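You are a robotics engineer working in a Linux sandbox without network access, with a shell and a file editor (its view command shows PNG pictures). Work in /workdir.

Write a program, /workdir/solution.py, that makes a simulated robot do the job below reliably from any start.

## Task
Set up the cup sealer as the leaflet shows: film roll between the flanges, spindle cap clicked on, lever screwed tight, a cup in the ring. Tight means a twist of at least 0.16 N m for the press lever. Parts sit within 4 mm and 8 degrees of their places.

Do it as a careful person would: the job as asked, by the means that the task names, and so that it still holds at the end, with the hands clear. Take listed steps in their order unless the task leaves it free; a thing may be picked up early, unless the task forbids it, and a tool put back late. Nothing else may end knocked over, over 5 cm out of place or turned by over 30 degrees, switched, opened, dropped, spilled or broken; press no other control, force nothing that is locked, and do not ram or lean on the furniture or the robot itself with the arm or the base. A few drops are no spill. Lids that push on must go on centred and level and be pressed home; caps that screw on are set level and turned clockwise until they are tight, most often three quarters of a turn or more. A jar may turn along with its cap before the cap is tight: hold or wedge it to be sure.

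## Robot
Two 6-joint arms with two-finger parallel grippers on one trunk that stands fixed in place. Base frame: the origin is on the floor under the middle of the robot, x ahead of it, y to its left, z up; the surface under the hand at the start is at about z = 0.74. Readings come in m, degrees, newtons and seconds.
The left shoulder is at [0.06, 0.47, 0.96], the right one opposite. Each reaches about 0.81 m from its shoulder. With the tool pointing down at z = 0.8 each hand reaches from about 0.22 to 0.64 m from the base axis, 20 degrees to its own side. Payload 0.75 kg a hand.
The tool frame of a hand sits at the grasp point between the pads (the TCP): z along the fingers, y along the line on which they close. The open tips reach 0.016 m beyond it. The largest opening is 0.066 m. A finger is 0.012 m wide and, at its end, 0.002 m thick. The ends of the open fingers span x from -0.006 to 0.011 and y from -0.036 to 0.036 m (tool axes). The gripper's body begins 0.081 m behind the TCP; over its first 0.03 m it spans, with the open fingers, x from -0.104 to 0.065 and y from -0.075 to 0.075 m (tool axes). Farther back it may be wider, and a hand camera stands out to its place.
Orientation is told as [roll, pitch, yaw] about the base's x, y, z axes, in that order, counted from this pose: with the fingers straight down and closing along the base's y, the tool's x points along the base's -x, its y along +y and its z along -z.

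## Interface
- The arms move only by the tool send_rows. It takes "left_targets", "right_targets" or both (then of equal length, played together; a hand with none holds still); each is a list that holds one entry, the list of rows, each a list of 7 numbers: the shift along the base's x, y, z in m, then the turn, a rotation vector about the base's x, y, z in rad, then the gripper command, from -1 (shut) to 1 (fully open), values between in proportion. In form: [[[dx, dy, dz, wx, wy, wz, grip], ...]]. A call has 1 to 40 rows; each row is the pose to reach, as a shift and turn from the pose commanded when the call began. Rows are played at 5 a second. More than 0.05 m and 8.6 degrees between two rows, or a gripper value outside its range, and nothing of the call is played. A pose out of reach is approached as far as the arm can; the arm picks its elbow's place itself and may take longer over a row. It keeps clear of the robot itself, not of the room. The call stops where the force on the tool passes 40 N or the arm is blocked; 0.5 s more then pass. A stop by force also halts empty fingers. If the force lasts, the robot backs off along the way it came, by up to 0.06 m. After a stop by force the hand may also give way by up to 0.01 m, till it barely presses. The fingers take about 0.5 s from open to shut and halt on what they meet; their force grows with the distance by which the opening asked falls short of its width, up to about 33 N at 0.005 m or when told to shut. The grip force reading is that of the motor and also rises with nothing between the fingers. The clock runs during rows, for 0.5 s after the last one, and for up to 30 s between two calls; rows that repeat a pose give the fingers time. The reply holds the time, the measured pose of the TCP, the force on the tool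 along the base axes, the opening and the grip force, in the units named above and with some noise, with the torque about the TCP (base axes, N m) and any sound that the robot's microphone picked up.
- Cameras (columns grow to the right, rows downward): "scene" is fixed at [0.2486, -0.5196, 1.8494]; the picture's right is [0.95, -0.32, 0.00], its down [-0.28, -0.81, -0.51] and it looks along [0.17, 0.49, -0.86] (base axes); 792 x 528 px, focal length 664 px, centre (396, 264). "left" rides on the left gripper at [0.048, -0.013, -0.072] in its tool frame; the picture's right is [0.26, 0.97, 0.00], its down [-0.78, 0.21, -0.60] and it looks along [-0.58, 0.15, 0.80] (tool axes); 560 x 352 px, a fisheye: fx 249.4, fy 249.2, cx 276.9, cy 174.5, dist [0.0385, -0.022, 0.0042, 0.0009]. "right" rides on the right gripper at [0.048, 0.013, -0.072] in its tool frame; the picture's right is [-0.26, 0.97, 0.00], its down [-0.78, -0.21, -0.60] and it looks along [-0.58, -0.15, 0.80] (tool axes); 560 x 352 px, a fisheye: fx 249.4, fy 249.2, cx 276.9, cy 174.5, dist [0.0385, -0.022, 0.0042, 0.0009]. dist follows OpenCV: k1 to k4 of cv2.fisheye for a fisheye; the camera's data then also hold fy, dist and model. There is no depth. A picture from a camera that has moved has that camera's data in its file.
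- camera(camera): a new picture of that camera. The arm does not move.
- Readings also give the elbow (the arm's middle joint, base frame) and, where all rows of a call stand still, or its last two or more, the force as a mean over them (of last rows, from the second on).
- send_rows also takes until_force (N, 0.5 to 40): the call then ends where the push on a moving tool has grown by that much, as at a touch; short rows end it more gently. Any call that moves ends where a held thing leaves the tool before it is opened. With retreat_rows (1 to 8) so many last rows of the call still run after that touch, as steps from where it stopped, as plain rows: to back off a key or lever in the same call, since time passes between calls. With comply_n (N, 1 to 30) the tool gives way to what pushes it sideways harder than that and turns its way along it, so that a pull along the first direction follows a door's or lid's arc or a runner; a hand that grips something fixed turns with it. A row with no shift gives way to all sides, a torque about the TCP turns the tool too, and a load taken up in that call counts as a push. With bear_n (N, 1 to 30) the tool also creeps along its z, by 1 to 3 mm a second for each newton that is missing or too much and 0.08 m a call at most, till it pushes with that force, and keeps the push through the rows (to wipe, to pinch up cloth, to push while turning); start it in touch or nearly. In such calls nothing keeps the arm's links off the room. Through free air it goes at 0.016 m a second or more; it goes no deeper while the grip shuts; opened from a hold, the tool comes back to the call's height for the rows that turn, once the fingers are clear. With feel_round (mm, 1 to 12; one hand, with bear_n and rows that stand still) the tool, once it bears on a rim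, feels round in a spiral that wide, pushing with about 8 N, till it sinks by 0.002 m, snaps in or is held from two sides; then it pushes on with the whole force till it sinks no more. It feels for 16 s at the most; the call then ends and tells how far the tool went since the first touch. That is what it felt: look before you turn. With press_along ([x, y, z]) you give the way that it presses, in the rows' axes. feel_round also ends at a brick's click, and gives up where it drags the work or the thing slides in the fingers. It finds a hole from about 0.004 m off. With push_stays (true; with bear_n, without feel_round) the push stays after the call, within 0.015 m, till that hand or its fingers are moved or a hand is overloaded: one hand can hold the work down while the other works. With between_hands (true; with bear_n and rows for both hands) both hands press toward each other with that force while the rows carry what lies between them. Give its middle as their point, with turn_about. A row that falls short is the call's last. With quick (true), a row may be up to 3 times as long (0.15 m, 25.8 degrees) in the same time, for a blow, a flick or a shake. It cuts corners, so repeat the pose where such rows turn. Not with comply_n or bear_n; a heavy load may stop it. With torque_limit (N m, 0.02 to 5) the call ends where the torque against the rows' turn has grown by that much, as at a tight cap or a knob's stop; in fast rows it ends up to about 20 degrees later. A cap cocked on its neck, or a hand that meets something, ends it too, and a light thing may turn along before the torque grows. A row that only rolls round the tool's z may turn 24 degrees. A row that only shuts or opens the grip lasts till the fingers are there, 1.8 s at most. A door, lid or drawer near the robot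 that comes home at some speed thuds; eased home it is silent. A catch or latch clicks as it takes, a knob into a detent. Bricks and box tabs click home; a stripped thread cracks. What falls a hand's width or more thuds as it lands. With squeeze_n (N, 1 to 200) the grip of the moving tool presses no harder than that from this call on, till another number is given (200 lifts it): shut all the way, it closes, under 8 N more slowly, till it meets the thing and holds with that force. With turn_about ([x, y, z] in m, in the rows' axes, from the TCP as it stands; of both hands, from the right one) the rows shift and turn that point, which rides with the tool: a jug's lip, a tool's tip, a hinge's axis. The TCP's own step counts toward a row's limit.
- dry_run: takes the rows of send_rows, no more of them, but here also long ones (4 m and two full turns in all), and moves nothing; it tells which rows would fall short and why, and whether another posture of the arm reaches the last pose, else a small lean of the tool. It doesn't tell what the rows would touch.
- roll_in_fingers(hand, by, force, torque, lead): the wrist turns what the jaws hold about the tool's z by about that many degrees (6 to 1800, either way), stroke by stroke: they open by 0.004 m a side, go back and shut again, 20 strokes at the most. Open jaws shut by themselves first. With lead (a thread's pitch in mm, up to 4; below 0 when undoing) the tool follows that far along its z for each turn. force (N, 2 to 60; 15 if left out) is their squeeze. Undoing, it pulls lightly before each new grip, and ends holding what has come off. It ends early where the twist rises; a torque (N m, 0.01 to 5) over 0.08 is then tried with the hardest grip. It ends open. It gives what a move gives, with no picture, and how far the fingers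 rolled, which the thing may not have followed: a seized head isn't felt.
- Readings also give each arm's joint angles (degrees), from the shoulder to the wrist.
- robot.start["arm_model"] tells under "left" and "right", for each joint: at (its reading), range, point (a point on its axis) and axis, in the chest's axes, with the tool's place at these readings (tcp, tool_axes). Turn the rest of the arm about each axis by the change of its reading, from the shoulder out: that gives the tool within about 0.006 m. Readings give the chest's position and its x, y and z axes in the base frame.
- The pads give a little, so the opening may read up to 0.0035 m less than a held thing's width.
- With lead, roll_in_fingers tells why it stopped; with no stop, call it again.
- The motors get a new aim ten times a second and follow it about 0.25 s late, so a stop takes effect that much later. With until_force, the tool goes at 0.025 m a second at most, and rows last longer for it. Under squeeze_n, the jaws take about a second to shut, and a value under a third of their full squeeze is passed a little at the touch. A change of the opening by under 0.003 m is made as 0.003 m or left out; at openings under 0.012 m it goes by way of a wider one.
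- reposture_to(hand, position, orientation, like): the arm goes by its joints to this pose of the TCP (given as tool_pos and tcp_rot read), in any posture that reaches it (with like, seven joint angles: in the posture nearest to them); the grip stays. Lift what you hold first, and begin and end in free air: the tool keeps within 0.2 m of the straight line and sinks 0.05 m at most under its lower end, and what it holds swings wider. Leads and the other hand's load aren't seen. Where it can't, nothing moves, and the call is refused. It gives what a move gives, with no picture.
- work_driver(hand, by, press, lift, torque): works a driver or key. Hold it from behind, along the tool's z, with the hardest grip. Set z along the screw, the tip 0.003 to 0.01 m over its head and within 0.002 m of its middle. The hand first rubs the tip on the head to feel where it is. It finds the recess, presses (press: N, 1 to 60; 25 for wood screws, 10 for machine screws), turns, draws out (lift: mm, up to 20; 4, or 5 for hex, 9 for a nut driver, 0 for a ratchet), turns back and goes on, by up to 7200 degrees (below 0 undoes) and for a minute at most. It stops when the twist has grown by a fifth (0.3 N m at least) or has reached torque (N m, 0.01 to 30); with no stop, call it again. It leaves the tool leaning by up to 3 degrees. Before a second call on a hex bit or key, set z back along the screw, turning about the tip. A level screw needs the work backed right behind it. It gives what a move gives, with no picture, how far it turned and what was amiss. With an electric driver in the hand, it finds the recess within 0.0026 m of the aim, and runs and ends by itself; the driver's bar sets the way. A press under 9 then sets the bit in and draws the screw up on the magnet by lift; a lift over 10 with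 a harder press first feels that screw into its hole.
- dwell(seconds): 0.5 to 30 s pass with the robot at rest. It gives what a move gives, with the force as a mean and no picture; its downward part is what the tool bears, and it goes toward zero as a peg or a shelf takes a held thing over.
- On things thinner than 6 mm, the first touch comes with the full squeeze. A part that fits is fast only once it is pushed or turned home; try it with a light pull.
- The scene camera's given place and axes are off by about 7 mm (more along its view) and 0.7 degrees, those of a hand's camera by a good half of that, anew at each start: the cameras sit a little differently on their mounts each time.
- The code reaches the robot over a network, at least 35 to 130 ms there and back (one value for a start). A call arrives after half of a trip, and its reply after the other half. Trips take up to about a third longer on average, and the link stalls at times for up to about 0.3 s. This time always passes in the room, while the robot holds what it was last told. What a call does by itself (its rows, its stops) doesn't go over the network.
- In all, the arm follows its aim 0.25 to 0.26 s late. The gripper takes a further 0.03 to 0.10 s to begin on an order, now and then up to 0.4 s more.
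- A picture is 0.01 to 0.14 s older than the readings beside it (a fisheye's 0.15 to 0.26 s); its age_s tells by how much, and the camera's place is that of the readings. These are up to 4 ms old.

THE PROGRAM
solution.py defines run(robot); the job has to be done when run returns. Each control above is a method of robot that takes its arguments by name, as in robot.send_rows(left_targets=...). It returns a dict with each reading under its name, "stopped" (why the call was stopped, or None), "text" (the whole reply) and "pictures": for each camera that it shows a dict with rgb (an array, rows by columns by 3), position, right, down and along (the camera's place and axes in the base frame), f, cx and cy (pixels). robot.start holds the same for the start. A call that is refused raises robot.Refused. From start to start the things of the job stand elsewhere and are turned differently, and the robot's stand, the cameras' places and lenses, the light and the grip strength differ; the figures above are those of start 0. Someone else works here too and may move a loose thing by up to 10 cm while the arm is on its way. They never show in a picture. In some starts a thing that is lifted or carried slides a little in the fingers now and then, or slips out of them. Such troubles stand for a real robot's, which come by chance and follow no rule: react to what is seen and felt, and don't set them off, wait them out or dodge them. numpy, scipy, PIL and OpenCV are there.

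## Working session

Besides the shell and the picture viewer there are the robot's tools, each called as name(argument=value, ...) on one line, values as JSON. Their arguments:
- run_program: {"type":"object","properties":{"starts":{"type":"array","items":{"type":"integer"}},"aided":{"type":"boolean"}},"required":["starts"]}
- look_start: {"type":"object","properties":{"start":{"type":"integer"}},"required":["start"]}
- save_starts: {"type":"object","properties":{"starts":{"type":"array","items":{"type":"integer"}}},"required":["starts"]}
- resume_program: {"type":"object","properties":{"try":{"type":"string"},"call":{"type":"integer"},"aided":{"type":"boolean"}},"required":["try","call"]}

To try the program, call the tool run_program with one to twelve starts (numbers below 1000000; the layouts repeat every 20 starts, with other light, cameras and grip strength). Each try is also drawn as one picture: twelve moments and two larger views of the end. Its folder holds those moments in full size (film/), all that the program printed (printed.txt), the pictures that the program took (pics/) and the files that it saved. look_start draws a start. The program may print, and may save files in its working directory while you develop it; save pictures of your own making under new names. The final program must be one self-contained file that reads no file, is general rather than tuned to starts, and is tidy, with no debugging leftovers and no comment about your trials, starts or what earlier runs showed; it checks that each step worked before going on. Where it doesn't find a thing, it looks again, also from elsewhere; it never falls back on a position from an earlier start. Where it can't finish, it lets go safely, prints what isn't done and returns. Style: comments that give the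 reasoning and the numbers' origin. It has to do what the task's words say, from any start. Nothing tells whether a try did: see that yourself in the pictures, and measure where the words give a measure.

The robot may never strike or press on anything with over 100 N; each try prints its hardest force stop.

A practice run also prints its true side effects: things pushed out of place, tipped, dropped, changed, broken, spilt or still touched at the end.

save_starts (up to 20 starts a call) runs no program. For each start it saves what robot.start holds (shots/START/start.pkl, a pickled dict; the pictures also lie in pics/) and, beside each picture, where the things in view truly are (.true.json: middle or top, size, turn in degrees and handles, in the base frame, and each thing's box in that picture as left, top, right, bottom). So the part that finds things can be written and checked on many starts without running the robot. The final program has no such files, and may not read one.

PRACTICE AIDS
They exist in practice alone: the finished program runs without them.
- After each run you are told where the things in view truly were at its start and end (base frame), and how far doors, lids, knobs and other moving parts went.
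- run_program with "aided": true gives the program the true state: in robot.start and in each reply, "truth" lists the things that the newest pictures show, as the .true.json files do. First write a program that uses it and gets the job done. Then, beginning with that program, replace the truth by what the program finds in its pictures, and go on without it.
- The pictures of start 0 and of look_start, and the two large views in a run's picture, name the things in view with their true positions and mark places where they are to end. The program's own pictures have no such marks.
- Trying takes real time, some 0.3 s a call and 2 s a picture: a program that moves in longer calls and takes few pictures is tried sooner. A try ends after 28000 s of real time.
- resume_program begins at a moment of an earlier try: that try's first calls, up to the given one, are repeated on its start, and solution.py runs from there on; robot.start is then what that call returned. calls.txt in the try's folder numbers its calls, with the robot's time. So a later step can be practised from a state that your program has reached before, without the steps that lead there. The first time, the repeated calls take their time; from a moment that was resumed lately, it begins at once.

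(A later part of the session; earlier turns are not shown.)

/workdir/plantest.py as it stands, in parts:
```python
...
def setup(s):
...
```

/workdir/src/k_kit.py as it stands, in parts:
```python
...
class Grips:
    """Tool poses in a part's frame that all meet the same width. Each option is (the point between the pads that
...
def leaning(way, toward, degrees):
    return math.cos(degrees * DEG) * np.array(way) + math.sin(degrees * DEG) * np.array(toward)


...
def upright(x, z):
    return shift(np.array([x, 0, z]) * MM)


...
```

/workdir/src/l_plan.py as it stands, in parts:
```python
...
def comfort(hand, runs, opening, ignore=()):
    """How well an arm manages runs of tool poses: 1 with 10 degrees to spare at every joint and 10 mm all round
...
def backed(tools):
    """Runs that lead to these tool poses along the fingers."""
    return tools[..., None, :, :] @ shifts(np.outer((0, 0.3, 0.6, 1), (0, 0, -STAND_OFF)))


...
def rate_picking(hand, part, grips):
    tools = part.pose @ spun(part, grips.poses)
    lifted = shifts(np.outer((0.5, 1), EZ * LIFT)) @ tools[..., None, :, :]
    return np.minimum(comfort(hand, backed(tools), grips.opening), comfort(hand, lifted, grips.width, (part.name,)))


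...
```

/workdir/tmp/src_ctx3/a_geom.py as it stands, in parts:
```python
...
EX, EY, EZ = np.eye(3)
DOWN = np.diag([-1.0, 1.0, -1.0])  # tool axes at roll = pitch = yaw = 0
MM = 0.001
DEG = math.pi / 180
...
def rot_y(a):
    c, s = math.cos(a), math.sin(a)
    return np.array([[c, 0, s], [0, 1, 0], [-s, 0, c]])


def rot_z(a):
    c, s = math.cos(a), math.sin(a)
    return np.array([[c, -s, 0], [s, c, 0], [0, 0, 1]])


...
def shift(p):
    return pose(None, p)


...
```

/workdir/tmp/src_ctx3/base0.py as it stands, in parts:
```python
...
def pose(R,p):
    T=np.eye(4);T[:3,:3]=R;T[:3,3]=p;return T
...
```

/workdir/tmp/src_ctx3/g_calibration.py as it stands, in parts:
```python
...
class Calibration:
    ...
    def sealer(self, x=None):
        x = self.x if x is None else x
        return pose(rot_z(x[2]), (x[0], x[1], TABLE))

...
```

```bash
cd /workdir && export OMP_NUM_THREADS=1 OPENBLAS_NUM_THREADS=1 && cp t.py why.py && cat > t.py <<'E'
from why import *
# poke feasibility
ori=[(l,a,r) for l in range(0,76,8) for a in range(-120,121,15) for r in range(0,360,15)]
R=np.array([pose(rot_z(a*DEG)@rot_y(-l*DEG)@DOWN@rot_z(r*DEG)) for l,a,r in ori])
for s in (0,1,12,2):
    parts,room,cal,hands=setup(s); pan=parts[6]; S=cal.sealer()
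    for h in hands:
      for y in (0,15 if h.side=='left' else -15):
        out=[]
        C=[]
        for x in (-218,-205,-190,-175,-164):
            T=S@shift(np.array([x,y,34])*MM)@R@shift((0,0,-0.013))
            c=comfort(h,T[:,None],0,('pan',)); C.append(c); out.append('%.1f %s'%(c.max(),ori[c.argmax()]))
        c=np.min(C,0); print(s,h.side,y,' | '.join(out),'ALL %.1f'%c.max(),ori[c.argmax()])
E
python3 t.py; cat > t.py <<'E'
from why import *
leans=range(-65,66,5)
F={'tab':Grips(2.5,22,[((-51,y,26),leaning(-EZ,EY,l),EX,7,0) for y in(-16,0,16) for l in leans]),
'wide':Grips(49,66,[((-51,0,26),leaning(-EZ,EX,l),EY,6,0) for l in leans]),
'side':Grips(2,18,[((x,y,12),leaning(-EZ,EX,l),EY,5,0) for x in(-34,-10) for y in(-48.5,48.5) for l in leans]),
'front':Grips(2,18,[((x,y,12),leaning(-EZ,EY,l),EX,5,0) for x,y in((-45,36),(-45,-36),(45,36),(45,-36)) for l in leans])}
for s in range(20):
    parts,room,cal,hands=setup(s); pan=parts[6]; S=cal.sealer(); h=hands[0]; out=[]
    for n in('roller','winder'): room.things.pop(n)
    for n,g in F.items():
        pk=rate_picking(h,pan,g)[0]; best=(-9,); bp=-9
        for x in (-163,-145,-127,-109):
            runs=np.array([S@upright(x,12.5+z) for z in (0,8,16)])@g.poses[:,None]
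            pl=np.minimum(comfort(h,runs,g.width,('pan',)),comfort(h,backed(runs[:,0]),g.width+.008,('pan',)))
            t=np.minimum(pk,pl); best=max(best,(round(t.max(),1),x,t.argmax()//2%27*5-65)); bp=max(bp,pl.max())
        out.append('%s %s pl %.1f'%(n,tuple(map(float,best)),bp))
    print(s,' | '.join(out))
E
python3 t.py
```

```text
0 left 0 0.3 (8, -45, 315) | 0.6 (8, -45, 315) | 0.2 (64, -105, 135) | -0.0 (40, -30, 330) | -0.0 (40, -45, 345) ALL -0.1 (72, -30, 345)
0 left 15 0.4 (8, 60, 60) | 0.5 (8, 60, 60) | 0.3 (64, -105, 135) | 0.3 (64, -105, 135) | 0.3 (72, -90, 330) ALL -0.2 (72, 0, 330)
0 right 0 0.3 (8, 45, 45) | 0.6 (8, 45, 45) | 0.2 (64, 105, 225) | -0.0 (8, 60, 180) | -0.0 (56, 90, 330) ALL -0.1 (32, 120, 270)
0 right -15 0.3 (8, 60, 45) | 0.5 (8, 30, 30) | 0.3 (64, 105, 225) | 0.3 (64, 105, 225) | 0.1 (64, 90, 0) ALL -0.1 (64, 0, 0)
1 left 0 0.5 (8, -30, 330) | 0.6 (8, -45, 315) | 0.2 (64, -105, 135) | -0.0 (32, -90, 75) | 0.2 (64, -90, 135) ALL -0.1 (72, -45, 345)
1 left 15 0.4 (8, 60, 60) | 0.5 (8, 60, 60) | 0.3 (64, -105, 135) | 0.4 (72, -90, 330) | 0.5 (64, -75, 315) ALL -0.1 (48, -30, 315)
1 right 0 0.5 (8, 30, 30) | 0.6 (8, 45, 45) | 0.2 (64, 105, 225) | -0.0 (16, 45, 135) | 0.2 (64, 90, 225) ALL -0.2 (72, 15, 30)
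1 right -15 0.4 (8, -60, 300) | 0.5 (8, -60, 300) | 0.3 (64, 105, 225) | 0.3 (64, 105, 225) | 0.2 (64, 90, 225) ALL -0.1 (64, 30, 45)
12 left 0 1.0 (16, 0, 330) | 1.2 (56, -75, 270) | 1.4 (32, 30, 15) | 1.7 (32, 0, 0) | 1.8 (40, 0, 0) ALL -0.1 (64, -15, 330)
12 left 15 1.2 (56, -90, 270) | 1.2 (56, -75, 270) | 1.4 (32, 30, 15) | 1.7 (32, 0, 0) | 1.8 (40, 0, 0) ALL 0.3 (72, -90, 330)
12 right 0 0.7 (16, 15, 225) | 0.9 (16, 30, 30) | 1.1 (24, 30, 30) | 1.5 (40, 30, 15) | 1.2 (48, 30, 15) ALL -0.2 (32, 120, 270)
12 right -15 1.2 (56, 90, 90) | 0.9 (16, 15, 15) | 1.2 (24, 15, 30) | 1.5 (40, 30, 15) | 1.4 (48, 30, 0) ALL 0.3 (72, 90, 30)
2 left 0 0.9 (16, 0, 330) | 1.2 (16, 0, 345) | 1.2 (32, 30, 15) | 1.7 (32, 0, 0) | 1.8 (40, 0, 0) ALL -0.1 (64, -30, 345)
2 left 15 1.1 (56, -90, 270) | 1.2 (16, 0, 345) | 1.3 (32, 30, 15) | 1.7 (32, 0, 0) | 1.8 (40, 0, 0) ALL 0.0 (72, -90, 345)
2 right 0 1.0 (16, 0, 30) | 1.2 (16, 0, 15) | 1.3 (32, -30, 345) | 1.7 (32, 0, 0) | 1.8 (40, 0, 0) ALL -0.1 (64, 30, 15)
2 right -15 1.2 (56, 90, 90) | 1.2 (16, 0, 15) | 1.4 (32, -30, 345) | 1.7 (40, -15, 0) | 1.8 (40, 0, 0) ALL 0.1 (64, 90, 0)
0 tab (-0.0, -145.0, -55.0) pl -0.0 | wide (-1.2, -109.0, 20.0) pl 0.8 | side (-0.7, -109.0, 30.0) pl -0.5 | front (-0.1, -109.0, -50.0) pl 0.0
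1 tab (-0.0, -163.0, -30.0) pl -0.0 | wide (0.5, -163.0, 0.0) pl 0.8 | side (-0.5, -109.0, 35.0) pl -0.5 | front (-0.0, -163.0, -30.0) pl 0.1
2 tab (-0.2, -163.0, -45.0) pl 0.6 | wide (1.0, -109.0, 35.0) pl 1.3 | side (0.4, -163.0, 30.0) pl 0.4 | front (-0.1, -109.0, -10.0) pl 1.0
3 tab (-0.4, -163.0, -55.0) pl 0.1 | wide (0.4, -163.0, 0.0) pl 1.6 | side (0.4, -163.0, 30.0) pl 0.7 | front (-0.1, -145.0, -55.0) pl 0.5
4 tab (-0.1, -163.0, -55.0) pl 0.3 | wide (1.3, -127.0, 25.0) pl 1.5 | side (0.4, -163.0, 30.0) pl 0.5 | front (-0.0, -163.0, -55.0) pl 1.0
5 tab (-0.8, -163.0, -45.0) pl 0.3 | wide (0.4, -163.0, 0.0) pl 1.3 | side (0.3, -163.0, 20.0) pl 0.4 | front (-0.1, -145.0, -55.0) pl 1.0
6 tab (-0.0, -145.0, -55.0) pl 0.1 | wide (1.0, -163.0, 10.0) pl 1.3 | side (0.3, -163.0, 20.0) pl 0.4 | front (0.1, -163.0, -45.0) pl 0.5
7 tab (-0.2, -163.0, -45.0) pl 0.3 | wide (1.3, -127.0, 25.0) pl 1.3 | side (0.4, -163.0, 30.0) pl 0.4 | front (-0.1, -163.0, -40.0) pl 1.0
8 tab (-0.2, -163.0, -55.0) pl 0.6 | wide (1.3, -127.0, 25.0) pl 1.5 | side (0.4, -163.0, 30.0) pl 0.5 | front (-0.1, -109.0, 5.0) pl 1.0
9 tab (-0.5, -163.0, 45.0) pl 0.1 | wide (1.3, -127.0, 25.0) pl 1.3 | side (0.3, -163.0, 30.0) pl 0.3 | front (-0.6, -163.0, 50.0) pl 0.5
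10 tab (-0.0, -145.0, -60.0) pl 0.1 | wide (0.4, -163.0, 0.0) pl 1.3 | side (0.4, -163.0, 30.0) pl 0.4 | front (0.3, -163.0, -45.0) pl 0.5
11 tab (-0.2, -163.0, -50.0) pl 0.2 | wide (1.3, -127.0, 25.0) pl 1.6 | side (0.4, -163.0, 30.0) pl 0.6 | front (-0.1, -163.0, -45.0) pl 0.6
12 tab (0.1, -145.0, -60.0) pl 0.1 | wide (0.5, -163.0, 0.0) pl 1.3 | side (0.4, -163.0, 30.0) pl 0.4 | front (0.4, -163.0, -45.0) pl 0.5
13 tab (-0.8, -163.0, 40.0) pl 0.1 | wide (1.3, -127.0, 25.0) pl 1.3 | side (0.4, -163.0, 30.0) pl 0.4 | front (-0.5, -163.0, 30.0) pl 0.5
14 tab (0.3, -145.0, -60.0) pl 0.3 | wide (0.8, -163.0, 5.0) pl 1.7 | side (0.2, -127.0, 35.0) pl 0.7 | front (0.4, -163.0, -50.0) pl 0.7
15 tab (-0.4, -163.0, 45.0) pl 0.1 | wide (-0.2, -163.0, 20.0) pl 1.4 | side (-0.1, -145.0, 15.0) pl 0.4 | front (-0.2, -163.0, 35.0) pl 0.5
16 tab (-0.1, -163.0, -55.0) pl 0.2 | wide (1.3, -127.0, 25.0) pl 1.6 | side (0.4, -163.0, 30.0) pl 0.6 | front (-0.1, -163.0, -45.0) pl 0.6
17 tab (-0.7, -145.0, -65.0) pl -0.0 | wide (1.2, -127.0, 25.0) pl 1.2 | side (0.2, -127.0, 35.0) pl 0.2 | front (-0.3, -145.0, -65.0) pl 0.5
18 tab (-0.1, -145.0, -65.0) pl 0.3 | wide (1.3, -127.0, 25.0) pl 1.3 | side (0.2, -127.0, 35.0) pl 0.2 | front (-0.3, -163.0, -60.0) pl 0.8
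19 tab (-0.2, -163.0, -50.0) pl 0.1 | wide (1.3, -145.0, 15.0) pl 1.3 | side (0.4, -163.0, 30.0) pl 0.4 | front (-0.1, -163.0, -35.0) pl 0.5
```

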